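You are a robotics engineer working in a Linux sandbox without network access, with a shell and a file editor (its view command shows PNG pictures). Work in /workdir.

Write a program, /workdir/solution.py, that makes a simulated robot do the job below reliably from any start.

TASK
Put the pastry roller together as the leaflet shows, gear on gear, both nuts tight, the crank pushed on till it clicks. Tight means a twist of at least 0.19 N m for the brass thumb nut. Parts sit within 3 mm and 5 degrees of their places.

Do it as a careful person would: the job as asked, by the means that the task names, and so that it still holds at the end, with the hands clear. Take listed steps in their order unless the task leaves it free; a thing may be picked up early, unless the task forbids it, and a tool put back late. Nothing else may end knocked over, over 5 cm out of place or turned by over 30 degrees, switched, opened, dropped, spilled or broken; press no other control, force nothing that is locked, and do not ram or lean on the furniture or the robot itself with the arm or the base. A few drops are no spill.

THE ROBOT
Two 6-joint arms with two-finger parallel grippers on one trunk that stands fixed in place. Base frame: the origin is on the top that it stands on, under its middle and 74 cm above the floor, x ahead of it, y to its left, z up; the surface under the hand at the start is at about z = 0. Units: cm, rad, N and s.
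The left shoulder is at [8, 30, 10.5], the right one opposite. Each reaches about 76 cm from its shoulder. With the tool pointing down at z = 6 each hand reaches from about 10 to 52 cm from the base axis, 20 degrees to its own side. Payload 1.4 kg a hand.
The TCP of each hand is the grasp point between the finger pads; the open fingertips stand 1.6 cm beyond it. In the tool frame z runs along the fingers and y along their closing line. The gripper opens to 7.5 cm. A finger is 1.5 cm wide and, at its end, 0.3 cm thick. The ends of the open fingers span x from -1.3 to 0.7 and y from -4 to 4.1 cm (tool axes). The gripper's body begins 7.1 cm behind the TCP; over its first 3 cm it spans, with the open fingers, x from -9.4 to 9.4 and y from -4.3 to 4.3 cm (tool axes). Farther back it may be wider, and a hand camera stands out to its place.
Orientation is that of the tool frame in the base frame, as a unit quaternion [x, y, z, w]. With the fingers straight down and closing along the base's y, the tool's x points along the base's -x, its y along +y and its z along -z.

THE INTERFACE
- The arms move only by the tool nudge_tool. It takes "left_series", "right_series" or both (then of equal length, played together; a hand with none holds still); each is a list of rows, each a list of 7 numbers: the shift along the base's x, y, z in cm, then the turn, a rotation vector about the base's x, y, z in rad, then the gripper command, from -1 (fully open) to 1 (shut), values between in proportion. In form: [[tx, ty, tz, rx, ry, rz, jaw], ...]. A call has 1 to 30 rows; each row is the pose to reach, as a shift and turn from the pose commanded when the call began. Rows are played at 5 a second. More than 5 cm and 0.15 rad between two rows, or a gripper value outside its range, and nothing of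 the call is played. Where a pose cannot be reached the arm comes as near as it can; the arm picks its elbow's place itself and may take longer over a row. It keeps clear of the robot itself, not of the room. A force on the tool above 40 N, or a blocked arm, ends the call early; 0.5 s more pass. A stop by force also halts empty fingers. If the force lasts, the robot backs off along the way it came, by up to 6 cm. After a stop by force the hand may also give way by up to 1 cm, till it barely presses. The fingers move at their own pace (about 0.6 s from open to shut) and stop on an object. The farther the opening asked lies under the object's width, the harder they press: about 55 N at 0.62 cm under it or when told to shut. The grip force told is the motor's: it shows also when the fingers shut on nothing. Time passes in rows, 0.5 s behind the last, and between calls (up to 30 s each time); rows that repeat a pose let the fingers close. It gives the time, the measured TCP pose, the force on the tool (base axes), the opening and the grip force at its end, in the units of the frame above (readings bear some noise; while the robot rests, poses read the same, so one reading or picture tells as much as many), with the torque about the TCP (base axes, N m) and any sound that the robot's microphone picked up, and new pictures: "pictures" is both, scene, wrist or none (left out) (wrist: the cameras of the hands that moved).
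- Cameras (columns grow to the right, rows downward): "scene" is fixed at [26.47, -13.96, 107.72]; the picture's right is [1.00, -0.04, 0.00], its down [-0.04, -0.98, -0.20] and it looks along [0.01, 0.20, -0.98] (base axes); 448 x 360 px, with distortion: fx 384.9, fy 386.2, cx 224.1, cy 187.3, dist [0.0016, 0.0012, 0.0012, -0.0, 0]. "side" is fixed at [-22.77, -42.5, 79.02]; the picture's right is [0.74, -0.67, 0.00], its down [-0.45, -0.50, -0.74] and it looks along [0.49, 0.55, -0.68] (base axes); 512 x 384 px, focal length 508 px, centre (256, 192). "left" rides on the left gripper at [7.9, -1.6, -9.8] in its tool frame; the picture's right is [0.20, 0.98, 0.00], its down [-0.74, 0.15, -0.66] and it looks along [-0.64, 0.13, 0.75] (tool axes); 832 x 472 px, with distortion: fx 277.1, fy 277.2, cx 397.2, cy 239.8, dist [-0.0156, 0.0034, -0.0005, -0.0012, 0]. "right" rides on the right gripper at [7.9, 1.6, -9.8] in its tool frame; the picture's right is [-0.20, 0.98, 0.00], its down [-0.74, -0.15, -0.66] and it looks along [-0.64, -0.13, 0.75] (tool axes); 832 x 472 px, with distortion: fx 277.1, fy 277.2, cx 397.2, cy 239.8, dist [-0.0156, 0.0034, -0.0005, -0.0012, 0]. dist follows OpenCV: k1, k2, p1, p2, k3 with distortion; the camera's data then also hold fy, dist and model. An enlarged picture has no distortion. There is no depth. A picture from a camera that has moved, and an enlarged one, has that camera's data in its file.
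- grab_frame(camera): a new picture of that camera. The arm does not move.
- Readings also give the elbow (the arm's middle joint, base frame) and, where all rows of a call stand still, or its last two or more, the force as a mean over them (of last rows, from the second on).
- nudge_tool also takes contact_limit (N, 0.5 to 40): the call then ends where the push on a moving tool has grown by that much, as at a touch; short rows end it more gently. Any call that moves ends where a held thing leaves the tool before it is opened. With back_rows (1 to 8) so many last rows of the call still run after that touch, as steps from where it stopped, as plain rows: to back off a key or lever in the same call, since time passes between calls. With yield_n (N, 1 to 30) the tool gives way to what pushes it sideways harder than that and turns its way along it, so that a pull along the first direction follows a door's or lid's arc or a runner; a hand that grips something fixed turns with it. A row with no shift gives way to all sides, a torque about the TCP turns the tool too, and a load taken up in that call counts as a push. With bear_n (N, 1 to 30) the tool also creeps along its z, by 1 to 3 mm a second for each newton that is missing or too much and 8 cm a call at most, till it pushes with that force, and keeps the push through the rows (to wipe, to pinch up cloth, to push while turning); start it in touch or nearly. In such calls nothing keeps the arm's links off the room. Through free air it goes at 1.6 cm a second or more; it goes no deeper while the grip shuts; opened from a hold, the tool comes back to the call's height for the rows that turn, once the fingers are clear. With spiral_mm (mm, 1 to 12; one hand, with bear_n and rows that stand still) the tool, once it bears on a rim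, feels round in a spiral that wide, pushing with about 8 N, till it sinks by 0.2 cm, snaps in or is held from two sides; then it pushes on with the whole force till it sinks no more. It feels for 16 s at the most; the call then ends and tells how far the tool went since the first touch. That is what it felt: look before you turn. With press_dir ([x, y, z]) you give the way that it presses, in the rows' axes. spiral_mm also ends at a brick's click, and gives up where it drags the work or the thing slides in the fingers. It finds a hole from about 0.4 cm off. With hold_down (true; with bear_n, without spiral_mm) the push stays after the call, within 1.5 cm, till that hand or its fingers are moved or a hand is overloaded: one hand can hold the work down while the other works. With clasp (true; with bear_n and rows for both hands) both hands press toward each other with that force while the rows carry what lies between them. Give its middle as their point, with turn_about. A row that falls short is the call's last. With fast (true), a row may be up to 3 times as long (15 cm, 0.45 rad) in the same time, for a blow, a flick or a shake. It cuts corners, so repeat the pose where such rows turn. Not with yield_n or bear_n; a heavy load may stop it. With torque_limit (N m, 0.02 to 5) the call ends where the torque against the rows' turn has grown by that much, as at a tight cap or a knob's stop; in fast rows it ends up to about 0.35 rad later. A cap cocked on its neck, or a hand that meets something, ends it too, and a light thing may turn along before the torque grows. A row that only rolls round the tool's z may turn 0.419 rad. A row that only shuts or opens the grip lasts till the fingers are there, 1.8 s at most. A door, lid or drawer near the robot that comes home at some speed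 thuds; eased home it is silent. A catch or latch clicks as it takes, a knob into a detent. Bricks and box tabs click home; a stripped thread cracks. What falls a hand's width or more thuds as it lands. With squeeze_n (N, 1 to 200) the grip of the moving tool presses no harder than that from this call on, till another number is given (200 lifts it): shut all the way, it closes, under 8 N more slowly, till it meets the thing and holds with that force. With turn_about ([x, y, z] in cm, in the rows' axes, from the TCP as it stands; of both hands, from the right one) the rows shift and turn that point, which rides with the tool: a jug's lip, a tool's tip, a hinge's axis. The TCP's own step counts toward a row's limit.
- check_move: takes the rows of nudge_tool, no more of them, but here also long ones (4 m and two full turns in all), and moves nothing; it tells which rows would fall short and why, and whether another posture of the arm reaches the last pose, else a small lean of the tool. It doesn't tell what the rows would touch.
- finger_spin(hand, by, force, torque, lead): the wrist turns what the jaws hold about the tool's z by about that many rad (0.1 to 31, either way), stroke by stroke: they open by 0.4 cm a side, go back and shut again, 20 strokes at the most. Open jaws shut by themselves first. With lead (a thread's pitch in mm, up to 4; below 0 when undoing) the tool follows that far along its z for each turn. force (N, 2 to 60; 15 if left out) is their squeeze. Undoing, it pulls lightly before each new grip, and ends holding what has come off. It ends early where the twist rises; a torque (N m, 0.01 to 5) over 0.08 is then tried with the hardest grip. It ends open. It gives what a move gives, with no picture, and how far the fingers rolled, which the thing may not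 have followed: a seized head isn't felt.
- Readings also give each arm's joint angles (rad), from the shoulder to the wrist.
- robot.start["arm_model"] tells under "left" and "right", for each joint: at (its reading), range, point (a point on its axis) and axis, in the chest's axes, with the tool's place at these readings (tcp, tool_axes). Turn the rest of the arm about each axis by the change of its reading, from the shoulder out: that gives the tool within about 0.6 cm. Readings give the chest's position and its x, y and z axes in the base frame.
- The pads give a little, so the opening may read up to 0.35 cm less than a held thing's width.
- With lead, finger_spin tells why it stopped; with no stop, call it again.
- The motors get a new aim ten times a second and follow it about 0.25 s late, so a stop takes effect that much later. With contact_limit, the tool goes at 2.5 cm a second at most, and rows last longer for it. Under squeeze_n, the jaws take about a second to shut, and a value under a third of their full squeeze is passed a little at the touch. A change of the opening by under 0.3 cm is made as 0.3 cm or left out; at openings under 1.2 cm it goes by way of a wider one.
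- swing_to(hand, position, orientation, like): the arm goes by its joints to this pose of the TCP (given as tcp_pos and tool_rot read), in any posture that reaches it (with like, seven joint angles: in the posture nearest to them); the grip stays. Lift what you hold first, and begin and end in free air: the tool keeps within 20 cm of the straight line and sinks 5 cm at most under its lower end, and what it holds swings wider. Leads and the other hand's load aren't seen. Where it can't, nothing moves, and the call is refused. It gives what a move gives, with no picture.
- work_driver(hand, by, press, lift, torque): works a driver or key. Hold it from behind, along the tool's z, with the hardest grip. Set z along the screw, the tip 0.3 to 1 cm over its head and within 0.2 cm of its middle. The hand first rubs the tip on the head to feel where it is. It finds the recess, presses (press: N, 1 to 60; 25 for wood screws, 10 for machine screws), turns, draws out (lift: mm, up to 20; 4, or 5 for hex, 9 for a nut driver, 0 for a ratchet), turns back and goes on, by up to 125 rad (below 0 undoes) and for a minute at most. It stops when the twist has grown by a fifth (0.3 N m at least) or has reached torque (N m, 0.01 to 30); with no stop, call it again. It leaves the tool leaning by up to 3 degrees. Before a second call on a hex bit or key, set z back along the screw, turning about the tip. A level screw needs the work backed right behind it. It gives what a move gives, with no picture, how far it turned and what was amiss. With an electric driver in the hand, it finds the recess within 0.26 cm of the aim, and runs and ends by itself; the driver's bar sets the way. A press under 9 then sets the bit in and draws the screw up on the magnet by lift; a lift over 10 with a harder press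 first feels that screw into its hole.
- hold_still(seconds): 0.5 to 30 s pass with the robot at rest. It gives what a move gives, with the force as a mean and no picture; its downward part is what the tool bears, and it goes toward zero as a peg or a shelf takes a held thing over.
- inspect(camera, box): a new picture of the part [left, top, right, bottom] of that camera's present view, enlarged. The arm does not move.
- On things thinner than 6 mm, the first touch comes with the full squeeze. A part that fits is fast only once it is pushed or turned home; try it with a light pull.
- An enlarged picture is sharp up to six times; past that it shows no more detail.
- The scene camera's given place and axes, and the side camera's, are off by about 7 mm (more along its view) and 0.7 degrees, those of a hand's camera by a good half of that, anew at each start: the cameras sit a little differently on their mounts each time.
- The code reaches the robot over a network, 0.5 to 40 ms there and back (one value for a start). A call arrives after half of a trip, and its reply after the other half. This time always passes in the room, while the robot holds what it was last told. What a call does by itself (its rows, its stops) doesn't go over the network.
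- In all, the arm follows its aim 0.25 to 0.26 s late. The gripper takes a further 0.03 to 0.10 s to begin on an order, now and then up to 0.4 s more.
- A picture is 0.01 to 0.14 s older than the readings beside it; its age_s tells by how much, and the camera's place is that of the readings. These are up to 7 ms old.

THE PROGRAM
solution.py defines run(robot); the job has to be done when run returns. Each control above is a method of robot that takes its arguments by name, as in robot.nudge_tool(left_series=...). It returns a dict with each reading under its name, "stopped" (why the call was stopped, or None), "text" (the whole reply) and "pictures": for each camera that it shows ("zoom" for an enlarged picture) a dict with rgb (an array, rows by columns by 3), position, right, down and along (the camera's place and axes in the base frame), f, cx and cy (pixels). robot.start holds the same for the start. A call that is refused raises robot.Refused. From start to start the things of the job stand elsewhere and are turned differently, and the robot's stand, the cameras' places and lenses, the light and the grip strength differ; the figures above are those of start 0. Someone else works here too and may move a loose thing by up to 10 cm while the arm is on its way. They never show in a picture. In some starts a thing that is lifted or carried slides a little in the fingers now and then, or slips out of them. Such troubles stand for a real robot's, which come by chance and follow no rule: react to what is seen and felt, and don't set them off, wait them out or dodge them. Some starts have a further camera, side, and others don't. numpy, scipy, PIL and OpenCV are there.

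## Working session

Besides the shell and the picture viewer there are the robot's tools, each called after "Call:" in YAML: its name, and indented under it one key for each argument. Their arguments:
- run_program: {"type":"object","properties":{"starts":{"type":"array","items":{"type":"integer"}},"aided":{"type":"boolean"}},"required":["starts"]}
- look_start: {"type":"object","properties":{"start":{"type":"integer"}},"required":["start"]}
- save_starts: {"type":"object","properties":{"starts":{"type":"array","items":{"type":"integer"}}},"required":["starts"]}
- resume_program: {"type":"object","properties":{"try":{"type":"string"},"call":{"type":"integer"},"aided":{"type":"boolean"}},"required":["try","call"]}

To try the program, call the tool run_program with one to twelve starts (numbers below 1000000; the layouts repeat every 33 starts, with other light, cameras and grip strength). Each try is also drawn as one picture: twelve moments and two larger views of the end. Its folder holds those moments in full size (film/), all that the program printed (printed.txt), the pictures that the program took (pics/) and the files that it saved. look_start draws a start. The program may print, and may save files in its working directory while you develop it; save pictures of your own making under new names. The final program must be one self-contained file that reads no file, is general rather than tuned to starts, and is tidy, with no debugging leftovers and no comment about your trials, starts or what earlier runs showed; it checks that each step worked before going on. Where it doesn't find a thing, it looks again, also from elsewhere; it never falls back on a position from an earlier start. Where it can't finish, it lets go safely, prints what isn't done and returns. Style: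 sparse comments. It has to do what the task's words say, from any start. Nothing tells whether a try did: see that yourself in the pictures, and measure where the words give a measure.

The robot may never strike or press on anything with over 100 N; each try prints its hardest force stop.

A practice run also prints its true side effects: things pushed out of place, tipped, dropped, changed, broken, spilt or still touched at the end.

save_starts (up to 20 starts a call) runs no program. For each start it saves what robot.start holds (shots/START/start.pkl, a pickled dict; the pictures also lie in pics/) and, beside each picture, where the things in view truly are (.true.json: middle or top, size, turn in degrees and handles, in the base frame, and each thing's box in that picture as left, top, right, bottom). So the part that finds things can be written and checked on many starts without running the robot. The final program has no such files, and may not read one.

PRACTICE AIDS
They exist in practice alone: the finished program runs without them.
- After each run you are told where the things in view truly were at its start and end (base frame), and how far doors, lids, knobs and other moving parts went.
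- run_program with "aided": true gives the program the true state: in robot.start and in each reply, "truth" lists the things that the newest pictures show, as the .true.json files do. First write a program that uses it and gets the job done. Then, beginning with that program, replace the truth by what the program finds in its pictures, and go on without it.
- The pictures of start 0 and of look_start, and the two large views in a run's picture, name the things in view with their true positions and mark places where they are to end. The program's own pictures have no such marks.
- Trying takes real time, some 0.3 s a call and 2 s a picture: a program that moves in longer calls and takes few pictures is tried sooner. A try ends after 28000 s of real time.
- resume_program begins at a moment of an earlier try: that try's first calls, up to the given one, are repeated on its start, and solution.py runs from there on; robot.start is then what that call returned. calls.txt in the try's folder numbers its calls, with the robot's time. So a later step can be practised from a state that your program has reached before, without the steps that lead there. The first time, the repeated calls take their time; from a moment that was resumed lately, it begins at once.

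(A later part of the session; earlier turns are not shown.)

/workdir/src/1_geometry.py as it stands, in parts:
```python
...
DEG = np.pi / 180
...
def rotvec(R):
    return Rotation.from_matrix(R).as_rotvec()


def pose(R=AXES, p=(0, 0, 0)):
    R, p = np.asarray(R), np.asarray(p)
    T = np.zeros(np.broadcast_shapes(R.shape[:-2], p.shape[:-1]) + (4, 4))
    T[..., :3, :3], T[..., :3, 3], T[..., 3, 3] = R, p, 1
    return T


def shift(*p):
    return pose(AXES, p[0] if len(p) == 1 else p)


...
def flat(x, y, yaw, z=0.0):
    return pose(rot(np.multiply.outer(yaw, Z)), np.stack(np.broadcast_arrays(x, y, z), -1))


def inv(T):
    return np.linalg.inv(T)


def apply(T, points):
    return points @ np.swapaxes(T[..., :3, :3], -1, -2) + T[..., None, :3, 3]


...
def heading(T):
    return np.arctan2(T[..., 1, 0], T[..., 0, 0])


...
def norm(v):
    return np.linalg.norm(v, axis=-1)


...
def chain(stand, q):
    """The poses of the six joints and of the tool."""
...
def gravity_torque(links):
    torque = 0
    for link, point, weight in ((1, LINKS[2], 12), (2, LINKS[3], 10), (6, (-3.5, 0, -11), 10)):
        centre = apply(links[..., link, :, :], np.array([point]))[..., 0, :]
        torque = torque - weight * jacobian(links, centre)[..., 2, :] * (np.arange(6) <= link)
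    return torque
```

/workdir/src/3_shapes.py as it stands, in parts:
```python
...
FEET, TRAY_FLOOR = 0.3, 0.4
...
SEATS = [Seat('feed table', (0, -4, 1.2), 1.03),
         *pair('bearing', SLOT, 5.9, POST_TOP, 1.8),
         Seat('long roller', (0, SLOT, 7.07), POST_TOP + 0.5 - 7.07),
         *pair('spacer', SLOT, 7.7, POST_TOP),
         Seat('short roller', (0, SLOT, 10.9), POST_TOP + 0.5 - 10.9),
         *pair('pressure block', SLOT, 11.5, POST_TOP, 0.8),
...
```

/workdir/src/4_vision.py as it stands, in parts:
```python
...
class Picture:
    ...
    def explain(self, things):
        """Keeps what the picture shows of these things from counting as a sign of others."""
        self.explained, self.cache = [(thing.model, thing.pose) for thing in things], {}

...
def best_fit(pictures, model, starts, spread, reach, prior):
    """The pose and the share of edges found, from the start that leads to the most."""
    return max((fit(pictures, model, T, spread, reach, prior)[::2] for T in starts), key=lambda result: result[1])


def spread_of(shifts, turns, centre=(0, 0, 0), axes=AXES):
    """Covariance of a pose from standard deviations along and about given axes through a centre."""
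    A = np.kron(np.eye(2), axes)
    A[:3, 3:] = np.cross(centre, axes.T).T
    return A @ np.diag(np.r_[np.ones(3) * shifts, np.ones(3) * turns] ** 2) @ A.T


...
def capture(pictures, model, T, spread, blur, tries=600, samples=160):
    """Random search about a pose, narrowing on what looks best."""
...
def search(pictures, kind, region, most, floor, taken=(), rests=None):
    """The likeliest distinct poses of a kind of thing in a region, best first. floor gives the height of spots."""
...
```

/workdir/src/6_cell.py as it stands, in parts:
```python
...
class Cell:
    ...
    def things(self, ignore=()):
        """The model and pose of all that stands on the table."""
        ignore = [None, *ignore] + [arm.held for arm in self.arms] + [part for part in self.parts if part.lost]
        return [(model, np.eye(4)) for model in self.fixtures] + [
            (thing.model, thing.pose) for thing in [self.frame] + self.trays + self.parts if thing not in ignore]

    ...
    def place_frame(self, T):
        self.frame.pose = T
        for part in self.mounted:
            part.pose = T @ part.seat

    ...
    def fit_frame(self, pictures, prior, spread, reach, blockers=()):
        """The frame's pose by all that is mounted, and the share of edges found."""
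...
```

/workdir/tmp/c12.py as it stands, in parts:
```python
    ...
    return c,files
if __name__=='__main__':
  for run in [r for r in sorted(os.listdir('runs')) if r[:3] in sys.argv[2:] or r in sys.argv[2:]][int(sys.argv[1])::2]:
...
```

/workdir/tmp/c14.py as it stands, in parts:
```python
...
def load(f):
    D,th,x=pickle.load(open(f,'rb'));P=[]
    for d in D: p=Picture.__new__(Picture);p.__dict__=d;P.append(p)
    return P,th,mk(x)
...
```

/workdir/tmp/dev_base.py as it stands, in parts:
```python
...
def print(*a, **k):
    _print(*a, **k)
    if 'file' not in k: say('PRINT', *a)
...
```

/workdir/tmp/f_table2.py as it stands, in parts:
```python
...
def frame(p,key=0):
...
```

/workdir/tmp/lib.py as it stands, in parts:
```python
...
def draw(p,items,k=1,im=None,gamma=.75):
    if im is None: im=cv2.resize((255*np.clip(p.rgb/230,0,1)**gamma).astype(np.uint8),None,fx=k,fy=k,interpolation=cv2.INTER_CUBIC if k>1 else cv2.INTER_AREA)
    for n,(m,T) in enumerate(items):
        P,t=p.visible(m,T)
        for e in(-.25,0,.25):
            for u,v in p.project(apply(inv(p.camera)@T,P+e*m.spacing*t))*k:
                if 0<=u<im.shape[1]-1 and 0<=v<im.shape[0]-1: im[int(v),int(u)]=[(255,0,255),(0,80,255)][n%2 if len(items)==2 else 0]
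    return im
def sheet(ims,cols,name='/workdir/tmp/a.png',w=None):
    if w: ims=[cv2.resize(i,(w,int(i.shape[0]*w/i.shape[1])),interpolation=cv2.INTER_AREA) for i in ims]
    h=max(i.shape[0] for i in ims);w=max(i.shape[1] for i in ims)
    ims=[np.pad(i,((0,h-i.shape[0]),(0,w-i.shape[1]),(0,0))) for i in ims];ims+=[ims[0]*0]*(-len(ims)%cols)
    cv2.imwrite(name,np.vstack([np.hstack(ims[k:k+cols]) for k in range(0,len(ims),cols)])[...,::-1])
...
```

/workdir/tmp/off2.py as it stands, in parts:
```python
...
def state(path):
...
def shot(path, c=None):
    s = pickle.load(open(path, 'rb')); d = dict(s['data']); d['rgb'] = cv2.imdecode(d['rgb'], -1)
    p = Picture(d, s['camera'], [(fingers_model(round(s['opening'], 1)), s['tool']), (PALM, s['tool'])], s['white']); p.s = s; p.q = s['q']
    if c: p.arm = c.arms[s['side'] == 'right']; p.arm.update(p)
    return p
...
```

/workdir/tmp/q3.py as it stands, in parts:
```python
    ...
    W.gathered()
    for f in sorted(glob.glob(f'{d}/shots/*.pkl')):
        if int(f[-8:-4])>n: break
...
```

```bash
cd /workdir && cat > tmp/t22.py <<'EOF'
exec(open('/workdir/tmp/off2.py').read())
import re as _re
def say(*a): pass
cases=[]
for d in sorted(glob.glob('/workdir/runs/03[5689]_*')):
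    if not glob.glob(d+'/shots/*'): continue
    st=None; seat=None; armed=False
    for l in open(d+'/log.txt'):
        m=_re.match(r'\[(\d+) ',l)
        if not m: continue
        n=int(m[1])
        if 'saved SEAT' in l: st=n; seat=int(l.split()[-1]); armed=False
        if 'saved mishap' in l: st=None
        if 'FETCH' in l: armed=True
        if 'see_frame' in l and armed and st:
            armed=False
            f=float(_re.search(r'float64\(([\d.]+)\)',l)[1]) if 'float64' in l else 0
            tw=[float(x) for x in l.split('] [')[-1].strip().rstrip(']').split()]
            cases.append((d,st,seat,n-1,f,tw))
pickle.dump(cases,open('/workdir/tmp/see_cases.pkl','wb'))
print(len(cases))
for s in range(14):
    c=[x for x in cases if x[2]==s]
    print(s,SEATS[s].kind.name,len(c),'found min/10%/med',np.percentile([x[4] for x in c],[0,10,50]).round(2),'shift max',np.sort([norm(np.array(x[5][:2])) for x in c])[-4:].round(2))
for x in cases:
    if x[2]==13: print(x[0][-12:],x[4],x[5])
EOF
OMP_NUM_THREADS=1 python tmp/t22.py; sed -n '/^SEATS/,$p' src/3_shapes.py; grep -n "class Seat" -A12 src/3_shapes.py; grep -n "'crank'" src/3_shapes.py
```

```text
494
0 feed table 37 found min/10%/med [0.45 0.51 0.54] shift max [0.2  0.22 0.22 0.22]
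1 bearing 31 found min/10%/med [0.45 0.48 0.51] shift max [0.18 0.2  0.22 0.34]
2 bearing 34 found min/10%/med [0.45 0.49 0.53] shift max [0.21 0.24 0.28 0.31]
3 long roller 36 found min/10%/med [0.34 0.45 0.52] shift max [0.23 0.24 0.28 0.3 ]
4 spacer 35 found min/10%/med [0.38 0.44 0.47] shift max [0.19 0.25 0.26 0.28]
5 spacer 37 found min/10%/med [0.4  0.44 0.48] shift max [0.18 0.18 0.19 0.2 ]
6 short roller 35 found min/10%/med [0.39 0.45 0.52] shift max [0.21 0.22 0.22 0.24]
7 pressure block 36 found min/10%/med [0.35 0.37 0.43] shift max [0.24 0.25 0.27 0.32]
8 pressure block 33 found min/10%/med [0.39 0.4  0.46] shift max [0.21 0.23 0.31 0.31]
9 cap 37 found min/10%/med [0.35 0.4  0.44] shift max [0.26 0.26 0.26 0.27]
10 cap 36 found min/10%/med [0.42 0.44 0.48] shift max [0.19 0.19 0.19 0.33]
11 nut 36 found min/10%/med [0.36 0.44 0.46] shift max [0.25 0.25 0.28 0.3 ]
12 nut 36 found min/10%/med [0.4  0.43 0.51] shift max [0.18 0.18 0.24 0.24]
13 crank 35 found min/10%/med [0.07 0.25 0.42] shift max [0.4  0.44 0.51 0.69]
035_start132 0.65 [-0.18, -0.08, 0.01, -0.07, 0.01, 0.07]
035_start133 0.29 [-0.11, 0.38, 0.01, -0.17, 0.06, -1.61]
035_start134 0.42 [0.09, 0.13, 0.07, -0.05, 0.36, 0.26]
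035_start137 0.45 [0.02, -0.26, -0.03, 0.01, -0.11, 1.23]
035_start139 0.54 [0.23, -0.03, 0.0, 0.13, 0.09, -0.15]
035_start143 0.34 [-0.17, 0.41, -0.03, 0.01, -0.14, -1.09]
035_start146 0.25 [-0.15, 0.34, 0.02, 0.06, 0.09, -1.35]
035_start150 0.63 [0.01, 0.29, 0.03, -0.08, 0.1, -0.78]
035_start152 0.56 [-0.06, 0.05, 0.03, -0.09, 0.05, -0.42]
035_start156 0.26 [-0.15, 0.67, 0.01, -0.32, -0.03, -1.79]
035_start159 0.46 [-0.09, -0.08, -0.01, 0.04, -0.02, 1.01]
036_start135 0.25 [0.06, 0.25, -0.0, 0.03, -0.03, 1.15]
036_start140 0.35 [0.08, -0.04, 0.03, -0.16, 0.08, -0.08]
036_start141 0.37 [0.1, -0.17, -0.0, 0.35, 0.02, 1.05]
036_start142 0.24 [-0.21, 0.46, 0.0, -0.27, -0.02, -1.61]
036_start144 0.5 [0.22, -0.03, -0.01, 0.01, -0.0, 0.4]
036_start145 0.4 [-0.18, -0.04, -0.02, -0.01, -0.15, -0.33]
036_start147 0.58 [-0.04, -0.1, 0.09, 0.04, 0.38, -0.09]
036_start148 0.29 [0.03, 0.4, 0.01, -0.22, 0.0, -1.87]
036_start149 0.45 [-0.18, 0.08, 0.0, -0.11, 0.01, -0.07]
036_start167 0.53 [-0.05, 0.32, 0.05, -0.18, 0.22, -0.34]
036_start171 0.52 [-0.13, 0.17, -0.01, -0.03, -0.04, 0.0]
038_start160 0.48 [-0.14, 0.11, -0.0, 0.21, -0.07, 0.05]
038_start172 0.58 [0.17, -0.13, -0.0, -0.08, 0.01, 0.03]
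039_start173 0.38 [0.02, 0.17, 0.07, -0.5, 0.28, 0.4]
039_start174 0.34 [0.03, 0.22, 0.01, 0.04, 0.04, -0.47]
039_start175 0.47 [-0.2, 0.11, -0.02, -0.28, -0.15, -0.45]
039_start176 0.36 [-0.21, 0.05, -0.02, -0.33, -0.13, -0.1]
039_start178 0.29 [-0.21, 0.17, 0.02, -0.29, -0.02, -0.88]
039_start179 0.27 [-0.13, 0.25, -0.01, -0.06, -0.03, -1.27]
039_start180 0.43 [-0.03, -0.3, 0.04, -0.08, 0.11, 1.3]
039_start181 0.35 [-0.08, 0.11, -0.01, 0.09, 0.03, -0.08]
039_start182 0.47 [-0.19, -0.05, -0.0, -0.37, -0.05, -0.04]
039_start183 0.62 [0.11, -0.16, 0.02, -0.04, 0.08, 0.25]
039_start193 0.07 [0.03, -0.06, -0.0, 0.01, -0.02, 0.55]
SEATS = [Seat('feed table', (0, -4, 1.2), 1.03),
         *pair('bearing', SLOT, 5.9, POST_TOP, 1.8),
         Seat('long roller', (0, SLOT, 7.07), POST_TOP + 0.5 - 7.07),
         *pair('spacer', SLOT, 7.7, POST_TOP),
         Seat('short roller', (0, SLOT, 10.9), POST_TOP + 0.5 - 10.9),
         *pair('pressure block', SLOT, 11.5, POST_TOP, 0.8),
         *pair('cap', SLOT, 12.94, STUD_TOP),
         *pair('nut', STUD, 14.04, STUD_TOP, 0.55),
         Seat('crank', (10.7, SLOT, 7.07), 1.6, out=X)]
205:class Seat:
206-    """A part's place in the frame's axes. It enters depth cm out, and the fingers fit in as far as release cm out."""
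207-
208-    def __init__(self, name, place, depth, release=0.0, out=Z):
209-        self.kind, self.pose, self.depth, self.release = KINDS[name], shift(place), depth, release
210-        self.out, self.wait = out, 3.4 if self.kind.width == 2.7 else 1.5
211-
212-
213-def pair(name, y, z, entry, release=0.0):
214-    return [Seat(name, (side * CHEEK, y, z), entry - z, release) for side in (-1, 1)]
215-
216-
217-SEATS = [Seat('feed table', (0, -4, 1.2), 1.03),
200:    Kind('crank', CRANK, 'green', (1.2, 0, 0.5), 0.4, 2 * np.pi, (0, 180))
225:         Seat('crank', (10.7, SLOT, 7.07), 1.6, out=X)]
```

```bash
cd /workdir && cat tmp/lib.py; cat > tmp/t23.py <<'EOF'
exec(open('/workdir/tmp/off2.py').read())
def say(*a): pass
cases=[x for x in pickle.load(open('/workdir/tmp/see_cases.pkl','rb')) if x[2]==13]
ims=[]
def setup(x):
    d,st,s,n,f,tw=x
    c=state(f'{d}/state_{st}.pkl'); p=shot(f'{d}/shots/{n:04d}.pkl',c); seat=SEATS[s]
    p2=pickle.load(open(sorted(g for g in glob.glob(f'{d}/shots/*') if int(g[-8:-4])>n+1)[0],'rb'))
    part=[t for t in c.parts if t.kind is seat.kind and t.seat is None][0]
    p.arm.held=part; part.pose=p.s['tool']@(p2['held'] or p.s['held'])[1]
    return c,p,seat,part
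if __name__=='__main__':
  for x in sorted(cases,key=lambda x:x[4])[:15]:
    c,p,seat,part=setup(x)
    place=c.frame.pose@seat.pose; outward=place[:3,:3]@seat.out
    mouth=shift((seat.depth-1)*outward)@place
    centre=(inv(c.frame.pose)@mouth)[:3,3]
    level=flat(*mouth[:2,3],heading(mouth),FEET)@shift(-centre*[1,1,0])
    print(x[0][-12:],p.arm.side,p.q.round(2),gravity_torque(chain(p.arm.base,p.q)).round(0),x[4])
    for doubt,dz,tilt in ((0.4,0.02,0.25),(0.4,0.3,0.25),(0.4,0.3,1.0)):
        spread=spread_of((doubt,doubt,dz),np.array([tilt,tilt,4*doubt])*DEG,centre)
        T,f=c.fit_frame([p],level,spread,1.5*doubt,[part])
        print('   ',doubt,dz,tilt,round(f,2),(apply(inv(c.frame.pose)@T,centre[None])[0]-centre).round(2),(rotvec((inv(c.frame.pose)@T)[:3,:3])/DEG).round(1))
        if dz==0.02:
            im=draw(p,[(c.assembly,T)],460/p.size[0]); cv2.putText(im,x[0][-12:],(3,14),0,.5,(255,0,0)); ims.append(im)
  sheet(ims,4)
EOF
OMP_NUM_THREADS=1 python tmp/t23.py
```

```text
import pickle,sys,os,time,glob
for f in sorted(glob.glob('/workdir/src/[1-9]*.py')): exec(compile(open(f).read(),f,'exec'))
np.set_printoptions(precision=3,suppress=True,linewidth=200)
Model.halo=getattr(Model,'halo',.05)
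def draw(p,items,k=1,im=None,gamma=.75):
    if im is None: im=cv2.resize((255*np.clip(p.rgb/230,0,1)**gamma).astype(np.uint8),None,fx=k,fy=k,interpolation=cv2.INTER_CUBIC if k>1 else cv2.INTER_AREA)
    for n,(m,T) in enumerate(items):
        P,t=p.visible(m,T)
        for e in(-.25,0,.25):
            for u,v in p.project(apply(inv(p.camera)@T,P+e*m.spacing*t))*k:
                if 0<=u<im.shape[1]-1 and 0<=v<im.shape[0]-1: im[int(v),int(u)]=[(255,0,255),(0,80,255)][n%2 if len(items)==2 else 0]
    return im
def sheet(ims,cols,name='/workdir/tmp/a.png',w=None):
    if w: ims=[cv2.resize(i,(w,int(i.shape[0]*w/i.shape[1])),interpolation=cv2.INTER_AREA) for i in ims]
    h=max(i.shape[0] for i in ims);w=max(i.shape[1] for i in ims)
    ims=[np.pad(i,((0,h-i.shape[0]),(0,w-i.shape[1]),(0,0))) for i in ims];ims+=[ims[0]*0]*(-len(ims)%cols)
    cv2.imwrite(name,np.vstack([np.hstack(ims[k:k+cols]) for k in range(0,len(ims),cols)])[...,::-1])
def bundle(views,build,par,free,reaches,prior=.3):
    """views: dicts(pics,T,spread[,prior]); build(par,view)->Model"""
    par0=dict(par);nv=len(views)
    for reach in reaches:
        rows=[];cache={}
        for vi,v in enumerate(views):
            v.setdefault('prior',v['T'].copy())
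            for p in v['pics']:
                key=getattr(p,'key',0)
                if key not in cache: cache[key]=(build(par,key),[build({**par,k:par[k]+1e-6},key) for k in free])
                m,ms=cache[key];T=v['T'];eye=(inv(T)@p.camera)[:3,3]
                e=edge_equations(p,m,T,reach)
                if e is None: continue
                allp,_=outline(m.edges,eye);P,_=p.visible(m,T)
                from scipy.spatial import cKDTree
                D=[]
                for m2 in ms:
                    q,_=outline(m2.edges,eye);d,i=cKDTree(q).query(P);dp=(q[i]-P)/1e-6;dp[d>1e-4]=0;D.append(np.sum(dp*e[0][:,:3],1))
                J=np.zeros((len(P),6*nv+len(free)));J[:,6*vi:6*vi+6]=e[0]
                if free: J[:,6*nv:]=np.array(D).T
                rows.append((J,e[1],e[2]))
        J,r,c=map(np.concatenate,zip(*rows));B=np.zeros((J.shape[1],)*2);off=np.zeros(J.shape[1])
        for vi,v in enumerate(views): B[6*vi:6*vi+6,6*vi:6*vi+6]=np.linalg.inv(v['spread']);off[6*vi:6*vi+6]=twist(inv(v['prior'])@v['T'])
        for j,k in enumerate(free): B[6*nv+j,6*nv+j]=1/prior**2;off[6*nv+j]=par[k]-par0[k]
        x=np.zeros(len(off))
        for width in(6,4,3,2,2,2):
            w=c/(1+((r-J@x)/width)**2)**2;H=J.T*w@J+B;x=np.linalg.solve(H,J.T*w@r-B@off)
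        for vi,v in enumerate(views): v['T']=v['T']@untwist(x[6*vi:6*vi+6])
        for j,k in enumerate(free): par[k]+=x[6*nv+j]
    sd=np.sqrt(np.diag(np.linalg.inv(H)))[6*nv:]
    print('med',np.median(np.abs(r[c>0])).round(2),'found',(w.sum()/c.sum()).round(2),' '.join(f'{k}={par[k]:.3f}±{s:.3f}' for k,s in zip(free,sd)))
def say(*a): print(*a)
039_start193 right [ 0.64  0.94 -0.71  1.09  1.08  0.28] [   0. 1201.  521.   17.  -49.   -8.] 0.07
    0.4 0.02 0.25 0.07 [0.01 0.04 0.  ] [ 0.  -0.   0.5]
    0.4 0.3 0.25 0.08 [ 0.04 -0.03  0.13] [-0.  -0.1  0.3]
    0.4 0.3 1.0 0.13 [ 0.12 -0.25  0.01] [-1.1 -0.5 -0. ]
036_start142 left [-0.04  0.58 -0.16  1.32 -0.37 -0.37] [  0. 933. 467. -29.  23.   2.] 0.24
    0.4 0.02 0.25 0.24 [-0.16  0.17 -0.  ] [-0.3 -0.  -1.6]
    0.4 0.3 0.25 0.24 [-0.14  0.2   0.05] [-0.3 -0.  -1.6]
    0.4 0.3 1.0 0.27 [-0.2   0.27  0.18] [-0.9 -0.8 -1.6]
035_start146 left [ 0.15  0.47  0.02  1.29 -0.35 -0.47] [  0. 836. 454. -34.  23.   2.] 0.25
    0.4 0.02 0.25 0.25 [-0.1   0.07 -0.  ] [ 0.1  0.1 -1.4]
    0.4 0.3 0.25 0.25 [-0.1   0.07 -0.  ] [ 0.   0.1 -1.4]
    0.4 0.3 1.0 0.3 [ 0.01  0.1  -0.13] [-0.1  1.3 -1.2]
036_start135 left [ 0.25  0.17  0.4   1.02 -0.4  -0.66] [  0. 609. 468.  -9.  27.   3.] 0.25
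    0.4 0.02 0.25 0.25 [0.01 0.48 0.  ] [ 0.  -0.   1.2]
    0.4 0.3 0.25 0.25 [0.07 0.48 0.21] [ 0.  -0.1  1.2]
    0.4 0.3 1.0 0.26 [-0.03  0.44  0.07] [ 0.3 -0.6  1.1]
035_start156 left [ 0.28  0.28  0.29  1.21 -0.36 -0.54] [  0. 676. 443. -34.  24.   2.] 0.26
    0.4 0.02 0.25 0.26 [-0.09  0.35  0.  ] [-0.3 -0.  -1.8]
    0.4 0.3 0.25 0.25 [-0.07  0.34  0.16] [-0.  -0.1 -1.9]
    0.4 0.3 1.0 0.27 [-0.18  0.34  0.15] [-0.1 -1.1 -1.7]
039_start179 left [ 0.06  0.4   0.12  1.27 -0.36 -0.49] [  0. 775. 450. -35.  23.   2.] 0.27
    0.4 0.02 0.25 0.27 [-0.09  0.   -0.  ] [-0.1 -0.  -1.3]
    0.4 0.3 0.25 0.28 [-0.09  0.01 -0.04] [-0.2  0.  -1.2]
    0.4 0.3 1.0 0.28 [-0.3   0.06 -0.03] [-0.6 -1.7 -1.3]
035_start133 left [-0.19  0.56 -0.13  1.34 -0.41 -0.4 ] [  0. 910. 463. -33.  25.   3.] 0.29
    0.4 0.02 0.25 0.29 [-0.05  0.08 -0.01] [-0.2  0.1 -1.6]
    0.4 0.3 0.25 0.29 [-0.05  0.07 -0.04] [-0.2  0.1 -1.7]
    0.4 0.3 1.0 0.3 [-0.    0.08 -0.04] [-0.3  0.5 -1.6]
036_start148 left [ 0.23  0.46  0.02  1.22 -0.41 -0.38] [  0. 841. 464. -26.  25.   3.] 0.29
    0.4 0.02 0.25 0.29 [ 0.09  0.05 -0.  ] [-0.2  0.  -1.9]
    0.4 0.3 0.25 0.61 [-0.01  0.11  0.18] [-0.1  0.  -0.1]
    0.4 0.3 1.0 0.29 [0.16 0.24 0.27] [-1.7 -0.  -1.4]
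039_start178 left [ 0.12  0.66 -0.17  1.32 -0.58 -0.27] [  0. 968. 453. -36.  32.   4.] 0.29
    0.4 0.02 0.25 0.29 [-0.18  0.03  0.01] [-0.3 -0.  -0.9]
    0.4 0.3 0.25 0.3 [-0.16  0.04  0.11] [ 0.  -0.1 -1. ]
    0.4 0.3 1.0 0.35 [-0.25  0.04  0.11] [-0.1 -0.9 -0.9]
035_start143 left [ 0.07  0.55 -0.01  1.22 -0.6  -0.3 ] [  0. 892. 450. -31.  33.   4.] 0.34
    0.4 0.02 0.25 0.34 [-0.15  0.19 -0.01] [ 0.  -0.1 -1.1]
    0.4 0.3 0.25 0.34 [-0.16  0.18 -0.03] [-0.  -0.1 -1.1]
    0.4 0.3 1.0 0.39 [-0.25  0.18 -0.03] [-0.2 -1.  -1.1]
039_start174 left [ 0.32  0.28  0.29  1.12 -0.43 -0.51] [  0. 686. 455. -23.  27.   3.] 0.34
    0.4 0.02 0.25 0.34 [0.05 0.12 0.  ] [ 0.   0.  -0.5]
    0.4 0.3 0.25 0.33 [0.06 0.14 0.04] [ 0.   0.  -0.5]
    0.4 0.3 1.0 0.35 [-0.45  0.21  0.09] [-0.3 -5.1 -0. ]
036_start140 left [ 0.22  0.52 -0.07  1.32 -0.36 -0.4 ] [  0. 883. 461. -33.  23.   2.] 0.35
    0.4 0.02 0.25 0.35 [ 0.1  -0.04  0.01] [-0.2  0.1 -0.1]
    0.4 0.3 0.25 0.35 [ 0.1  -0.03  0.03] [-0.2  0.1 -0.1]
    0.4 0.3 1.0 0.39 [ 0.36 -0.01 -0.04] [-0.2  2.7  0.2]
039_start181 left [ 0.24  0.53 -0.09  1.29 -0.41 -0.35] [  0. 893. 467. -28.  25.   3.] 0.35
    0.4 0.02 0.25 0.35 [-0.07  0.08 -0.01] [ 0.1  0.  -0.1]
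    0.4 0.3 0.25 0.37 [-0.08  0.07 -0.06] [ 0.1  0.1 -0.1]
    0.4 0.3 1.0 0.5 [ 0.28  0.03 -0.12] [ 0.5  3.6 -0.2]
039_start176 left [ 0.05  0.53 -0.07  1.33 -0.39 -0.47] [  0. 885. 457. -35.  24.   2.] 0.36
    0.4 0.02 0.25 0.36 [-0.23  0.07 -0.  ] [-0.3 -0.1 -0.1]
    0.4 0.3 0.25 0.37 [-0.25  0.05 -0.09] [-0.2 -0.2 -0. ]
    0.4 0.3 1.0 0.43 [-0.4   0.06 -0.09] [-0.4 -1.5 -0. ]
036_start141 left [ 0.21  0.26  0.22  1.3  -0.25 -0.69] [  0. 676. 455. -34.  19.   0.] 0.37
    0.4 0.02 0.25 0.37 [ 0.07 -0.01  0.01] [0.4 0.  1.1]
    0.4 0.3 0.25 0.36 [0.11 0.02 0.21] [0.  0.  1.1]
    0.4 0.3 1.0 0.54 [-0.48  0.1   0.51] [-1.  -5.9  0.4]
```

View /workdir/tmp/a.png

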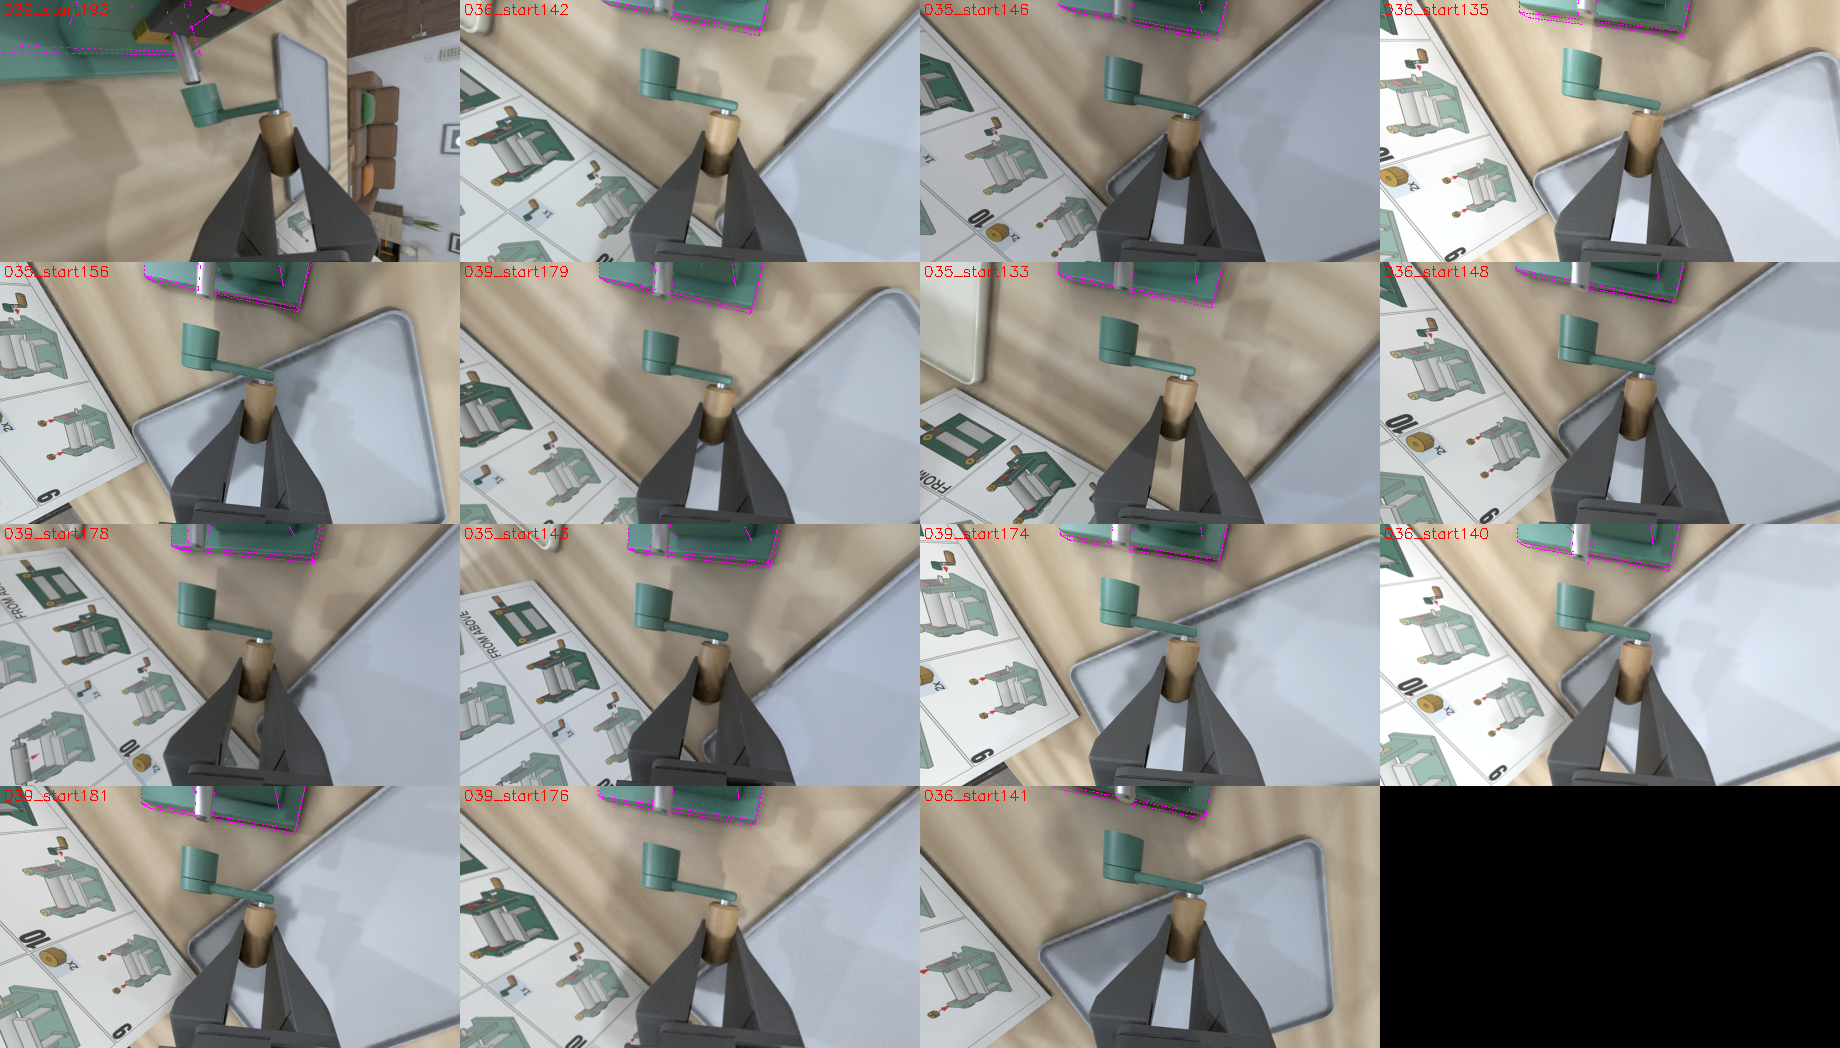

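```bash
cd /workdir && cat > tmp/t24.py <<'EOF'
src=open('/workdir/tmp/t23.py').read().split("if __name__")[0]; exec(src)
rnd=np.random.default_rng(int(sys.argv[1]))
def attempt(c,p,seat,part,doubt,yaw,blurs,tries,dz=0.02,reach=None):
    place=c.frame.pose@seat.pose; outward=place[:3,:3]@seat.out
    mouth=shift((seat.depth-1)*outward)@place
    centre=(inv(c.frame.pose)@mouth)[:3,3]
    level=flat(*mouth[:2,3],heading(mouth),FEET)@shift(-centre*[1,1,0])
    spread=spread_of((doubt,doubt,dz),np.array([.25,.25,yaw])*DEG,centre)
    p.blockers=c.things([c.frame,*c.mounted])+[(part.model,part.pose)]; p.explain([part])
    starts=[c.frame.pose]+[capture([p],c.assembly,level,spread,b,tries,600) for b in blurs]
    T,f=best_fit([p],c.assembly,starts,spread,reach or blurs[0],level)
    return apply(T,centre[None])[0],f
M={'cur.4':(0.4,1.6,[0.6],300),'cur.9':(0.9,3.6,[1.35],300),'1.2/.6':(1.2,1,[0.6],300),'1.2/.4':(1.2,1,[0.4],300),'1.2/.6r.3':(1.2,1,[0.6],300,0.02,0.3),'.4/.3':(0.4,.7,[0.3],300)}
res={k:[] for k in M}
for x in cases[int(sys.argv[1])%2::2]:
    c,p,seat,part=setup(x); F=c.frame.pose
    if '193' in x[0]: F=F@shift(1.55,-.45,0)
    ref=apply(F@seat.pose,np.array([(0.6,0,0)]))[0]
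    for r in (0,1.0,1.8):
        a=rnd.uniform(0,7); c.place_frame(shift(r*np.cos(a),r*np.sin(a),0)@F)
        for k,m in M.items():
            pos,f=attempt(c,p,seat,part,*m); res[k].append((r,norm(pos-ref),f))
for k,v in res.items():
    v=np.array(v)
    print(k,*[f"r={r}: ok {np.sum((u[:,1]<.6)&(u[:,2]>.25))} low {np.sum((u[:,1]<.6)&(u[:,2]<=.25))} false {np.sum((u[:,1]>=.6)&(u[:,2]>.25))} miss {np.sum((u[:,1]>=.6)&(u[:,2]<=.25))} f {np.median(u[:,2]):.2f} |" for r in (0,1,1.8) for u in [v[v[:,0]==r]]])
EOF
(OMP_NUM_THREADS=1 python tmp/t24.py 0 > tmp/o0.txt 2>&1 &  OMP_NUM_THREADS=1 python tmp/t24.py 1 > tmp/o1.txt 2>&1; wait); cat tmp/o0.txt tmp/o1.txt
```

```text
cur.4 r=0: ok 17 low 1 false 0 miss 0 f 0.43 | r=1: ok 6 low 0 false 5 miss 7 f 0.27 | r=1.8: ok 0 low 0 false 4 miss 14 f 0.12 |
cur.9 r=0: ok 14 low 4 false 0 miss 0 f 0.33 | r=1: ok 10 low 1 false 0 miss 7 f 0.26 | r=1.8: ok 2 low 0 false 1 miss 15 f 0.15 |
1.2/.6 r=0: ok 17 low 1 false 0 miss 0 f 0.45 | r=1: ok 7 low 0 false 5 miss 6 f 0.27 | r=1.8: ok 1 low 0 false 3 miss 14 f 0.14 |
1.2/.4 r=0: ok 18 low 0 false 0 miss 0 f 0.43 | r=1: ok 4 low 0 false 7 miss 7 f 0.27 | r=1.8: ok 1 low 0 false 2 miss 15 f 0.16 |
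1.2/.6r.3 r=0: ok 17 low 1 false 0 miss 0 f 0.42 | r=1: ok 2 low 0 false 4 miss 12 f 0.17 | r=1.8: ok 1 low 0 false 2 miss 15 f 0.12 |
.4/.3 r=0: ok 17 low 1 false 0 miss 0 f 0.42 | r=1: ok 2 low 0 false 5 miss 11 f 0.19 | r=1.8: ok 0 low 0 false 3 miss 15 f 0.11 |
cur.4 r=0: ok 16 low 1 false 0 miss 0 f 0.37 | r=1: ok 4 low 4 false 5 miss 4 f 0.26 | r=1.8: ok 1 low 0 false 4 miss 12 f 0.15 |
cur.9 r=0: ok 12 low 3 false 1 miss 1 f 0.34 | r=1: ok 9 low 1 false 2 miss 5 f 0.38 | r=1.8: ok 4 low 1 false 2 miss 10 f 0.22 |
1.2/.6 r=0: ok 17 low 0 false 0 miss 0 f 0.38 | r=1: ok 5 low 3 false 5 miss 4 f 0.28 | r=1.8: ok 3 low 0 false 4 miss 10 f 0.21 |
1.2/.4 r=0: ok 17 low 0 false 0 miss 0 f 0.37 | r=1: ok 2 low 1 false 6 miss 8 f 0.22 | r=1.8: ok 3 low 0 false 4 miss 10 f 0.16 |
1.2/.6r.3 r=0: ok 17 low 0 false 0 miss 0 f 0.45 | r=1: ok 2 low 0 false 4 miss 11 f 0.16 | r=1.8: ok 2 low 0 false 5 miss 10 f 0.13 |
.4/.3 r=0: ok 17 low 0 false 0 miss 0 f 0.45 | r=1: ok 3 low 0 false 3 miss 11 f 0.16 | r=1.8: ok 1 low 0 false 6 miss 10 f 0.13 |
```

```bash
cd /workdir && grep -n "PRINT\|FETCH\|saved SEAT\|found crank\|confirm crank\|frame \[" runs/039_start177/log.txt | cut -c1-200 | tail -60
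```

```text
417:[458 1218s 1864] FETCH cap right [0.   0.44 1.89] [-0.   -0.34 -0.94] [0. 0. 0.] False
426:[469 1240s 1892] see_frame [np.float64(0.47)] [ 0.03  0.01 -0.03  0.16 -0.28 -0.1 ]
430:[471 1245s 1898] see_frame [np.float64(0.56)] [ 0.06 -0.01  0.01 -0.07 -0.01 -0.06]
440:[479 1262s 1923] saved SEAT 10
441:[479 1262s 1924] FETCH cap left [0.   0.1  1.95] [-0. -0. -1.] [0. 0. 0.] (array([32.93, 11.37]), np.float64(23.497349908064898))
449:[491 1295s 1960] FETCH cap right [-0.   -0.44  1.89] [ 0.    0.34 -0.94] [  0.   0. 180.] False
459:[505 1330s 1997] see_frame [np.float64(0.42)] [-0.1  -0.   -0.01  0.04  0.16 -0.15]
463:[507 1334s 2003] see_frame [np.float64(0.54)] [-0.   -0.02 -0.01 -0.06 -0.06  0.08]
471:[513 1344s 2017] saved SEAT 11
472:[513 1344s 2017] FETCH nut right [-0.21 -0.12  1.87] [ 0.21  0.12 -0.97] [  -0.   -0. -165.] False
481:[524 1366s 2047] see_frame [np.float64(0.52)] [-0.06  0.05 -0.05  0.04  0.21  0.02]
485:[526 1371s 2055] see_frame [np.float64(0.61)] [ 0.01 -0.02  0.01  0.08 -0.1   0.01]
530:[622 1532s 2440] see_frame [np.float64(0.47)] [ 0.06  0.03  0.14 -0.12 -0.31 -0.08]
531:[622 1532s 2440] saved SEAT 12
532:[622 1532s 2440] FETCH nut right [-0.12 -0.21  1.87] [ 0.12  0.21 -0.97] [  -0.   -0. -165.] False
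540:[632 1554s 2468] see_frame [np.float64(0.47)] [-0.04 -0.03 -0.01  0.17  0.11  0.  ]
544:[634 1559s 2474] see_frame [np.float64(0.52)] [-0.05 -0.02  0.03 -0.09  0.15 -0.15]
589:[729 1710s 2859] see_frame [np.float64(0.5)] [ 0.15 -0.06 -0.07 -0.07 -0.29  0.25]
590:[729 1710s 2859] saved SEAT 13
591:[729 1710s 2861] FETCH crank right [4.53 4.4  0.98] [ 0.17  0.   -0.98] [-15.   0.   0.] (array([30.36,  3.56]), np.float64(49.98450294520951))
592:[732 1721s 2870] confirm crank 0.02 0.06 [ 0.08 -0.18  0.02 -0.   -0.   -0.1 ]
593:[732 1721s 2870] PRINT Mishap: the crank is not where it was.
597:[738 1736s 2882] see_frame [np.float64(0.41)] [ 0.    0.12 -0.11  0.19 -0.4   0.1 ]
600:[746 1761s 2905] found crank [(array([ 42.86, -49.94,   1.55]), array([-0.,  0.,  1.]), 1.23)]
601:[750 1775s 2919] found crank [(array([ 42.79, -49.96,   1.63]), array([-0., -0.,  1.]), 1.13)]
602:[750 1775s 2921] PRINT Mishap: no hand can bring the crank to its place.
606:[756 1791s 2934] see_frame [np.float64(0.46)] [-0.02  0.01 -0.03 -0.03 -0.16 -0.24]
609:[764 1814s 2956] found crank [(array([ 42.84, -49.94,   1.42]), array([-0., -0.,  1.]), 1.21)]
610:[768 1826s 2968] found crank [(array([ 42.75, -49.99,   1.64]), array([ 0., -0.,  1.]), 1.22)]
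611:[768 1826s 2970] PRINT Mishap: no hand can bring the crank to its place.
615:[774 1844s 2985] see_frame [np.float64(0.53)] [-0.09 -0.    0.01 -0.05 -0.17 -0.06]
618:[782 1872s 3009] found crank [(array([ 42.79, -50.  ,   1.55]), array([ 0., -0.,  1.]), 1.37)]
619:[786 1884s 3022] found crank [(array([ 42.74, -49.98,   1.53]), array([-0., -0.,  1.]), 1.27)]
620:[786 1884s 3025] PRINT Mishap: no hand can bring the crank to its place.
624:[792 1900s 3037] see_frame [np.float64(0.53)] [-0.02  0.03 -0.09  0.17 -0.14  0.08]
627:[799 1920s 3055] found crank [(array([ 42.97, -50.09,   1.39]), array([-0.,  0.,  1.]), 1.29)]
628:[803 1934s 3069] found crank [(array([ 42.76, -50.05,   1.58]), array([-0., -0.,  1.]), 1.17)]
629:[803 1934s 3071] PRINT Mishap: no hand can bring the crank to its place.
633:[810 1951s 3086] see_frame [np.float64(0.52)] [ 0.01 -0.12  0.    0.17  0.03 -0.01]
636:[817 1974s 3105] found crank [(array([ 42.92, -50.08,   1.15]), array([-0.,  0.,  1.]), 1.26)]
637:[822 1992s 3123] found crank [(array([ 42.72, -50.  ,   1.46]), array([ 0., -0.,  1.]), 1.16)]
638:[822 1992s 3125] PRINT Mishap: no hand can bring the crank to its place.
642:[829 2011s 3140] see_frame [np.float64(0.6)] [-0.04  0.11  0.    0.2   0.03 -0.02]
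645:[836 2032s 3160] found crank [(array([ 42.66, -50.1 ,   1.54]), array([-0., -0.,  1.]), 1.12)]
646:[841 2050s 3177] found crank [(array([ 42.77, -50.01,   1.55]), array([ 0., -0.,  1.]), 1.16)]
647:[841 2050s 3179] PRINT Mishap: no hand can bring the crank to its place.
651:[847 2066s 3192] see_frame [np.float64(0.47)] [ 0.17 -0.06 -0.13  0.28 -0.27  0.15]
654:[854 2088s 3212] found crank [(array([ 42.77, -49.94,   1.58]), array([ 0., -0.,  1.]), 1.31)]
655:[858 2100s 3225] found crank [(array([ 42.76, -49.9 ,   1.4 ]), array([-0., -0.,  1.]), 1.25)]
656:[858 2100s 3227] PRINT Mishap: no hand can bring the crank to its place.
660:[865 2118s 3243] see_frame [np.float64(0.49)] [ 0.03  0.    0.03  0.08 -0.29  0.14]
663:[873 2141s 3263] found crank [(array([ 42.86, -50.11,   1.44]), array([-0.,  0.,  1.]), 1.39)]
664:[877 2154s 3277] found crank [(array([ 42.81, -50.02,   1.25]), array([-0.,  0.,  1.]), 1.24)]
665:[877 2154s 3280] FETCH crank right [4.53 4.4  0.98] [ 0.17  0.   -0.98] [-15.   0.   0.] (array([39.18, -0.24]), np.float64(87.53358214132261))
666:[879 2161s 3286] confirm crank 0.67 0.94 [-0.04 -0.03 -0.16 -0.01  0.    0.  ]
675:[891 2196s 3324] FETCH crank left [5.04 4.4  0.94] [-0.34  0.   -0.94] [0. 0. 0.] False
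676:[894 2208s 3334] confirm crank 0.63 0.84 [-0.13  0.02 -0.12 -0.    0.   -0.  ]
685:[904 2231s 3359] see_frame [np.float64(0.65)] [-0.12  0.07  0.02  0.06  0.12 -0.13]
689:[906 2235s 3365] see_frame [np.float64(0.69)] [ 0.01  0.04 -0.01 -0.05 -0.02 -0.26]
709:[923 2263s 3437] PRINT The pastry roller is put together.
```

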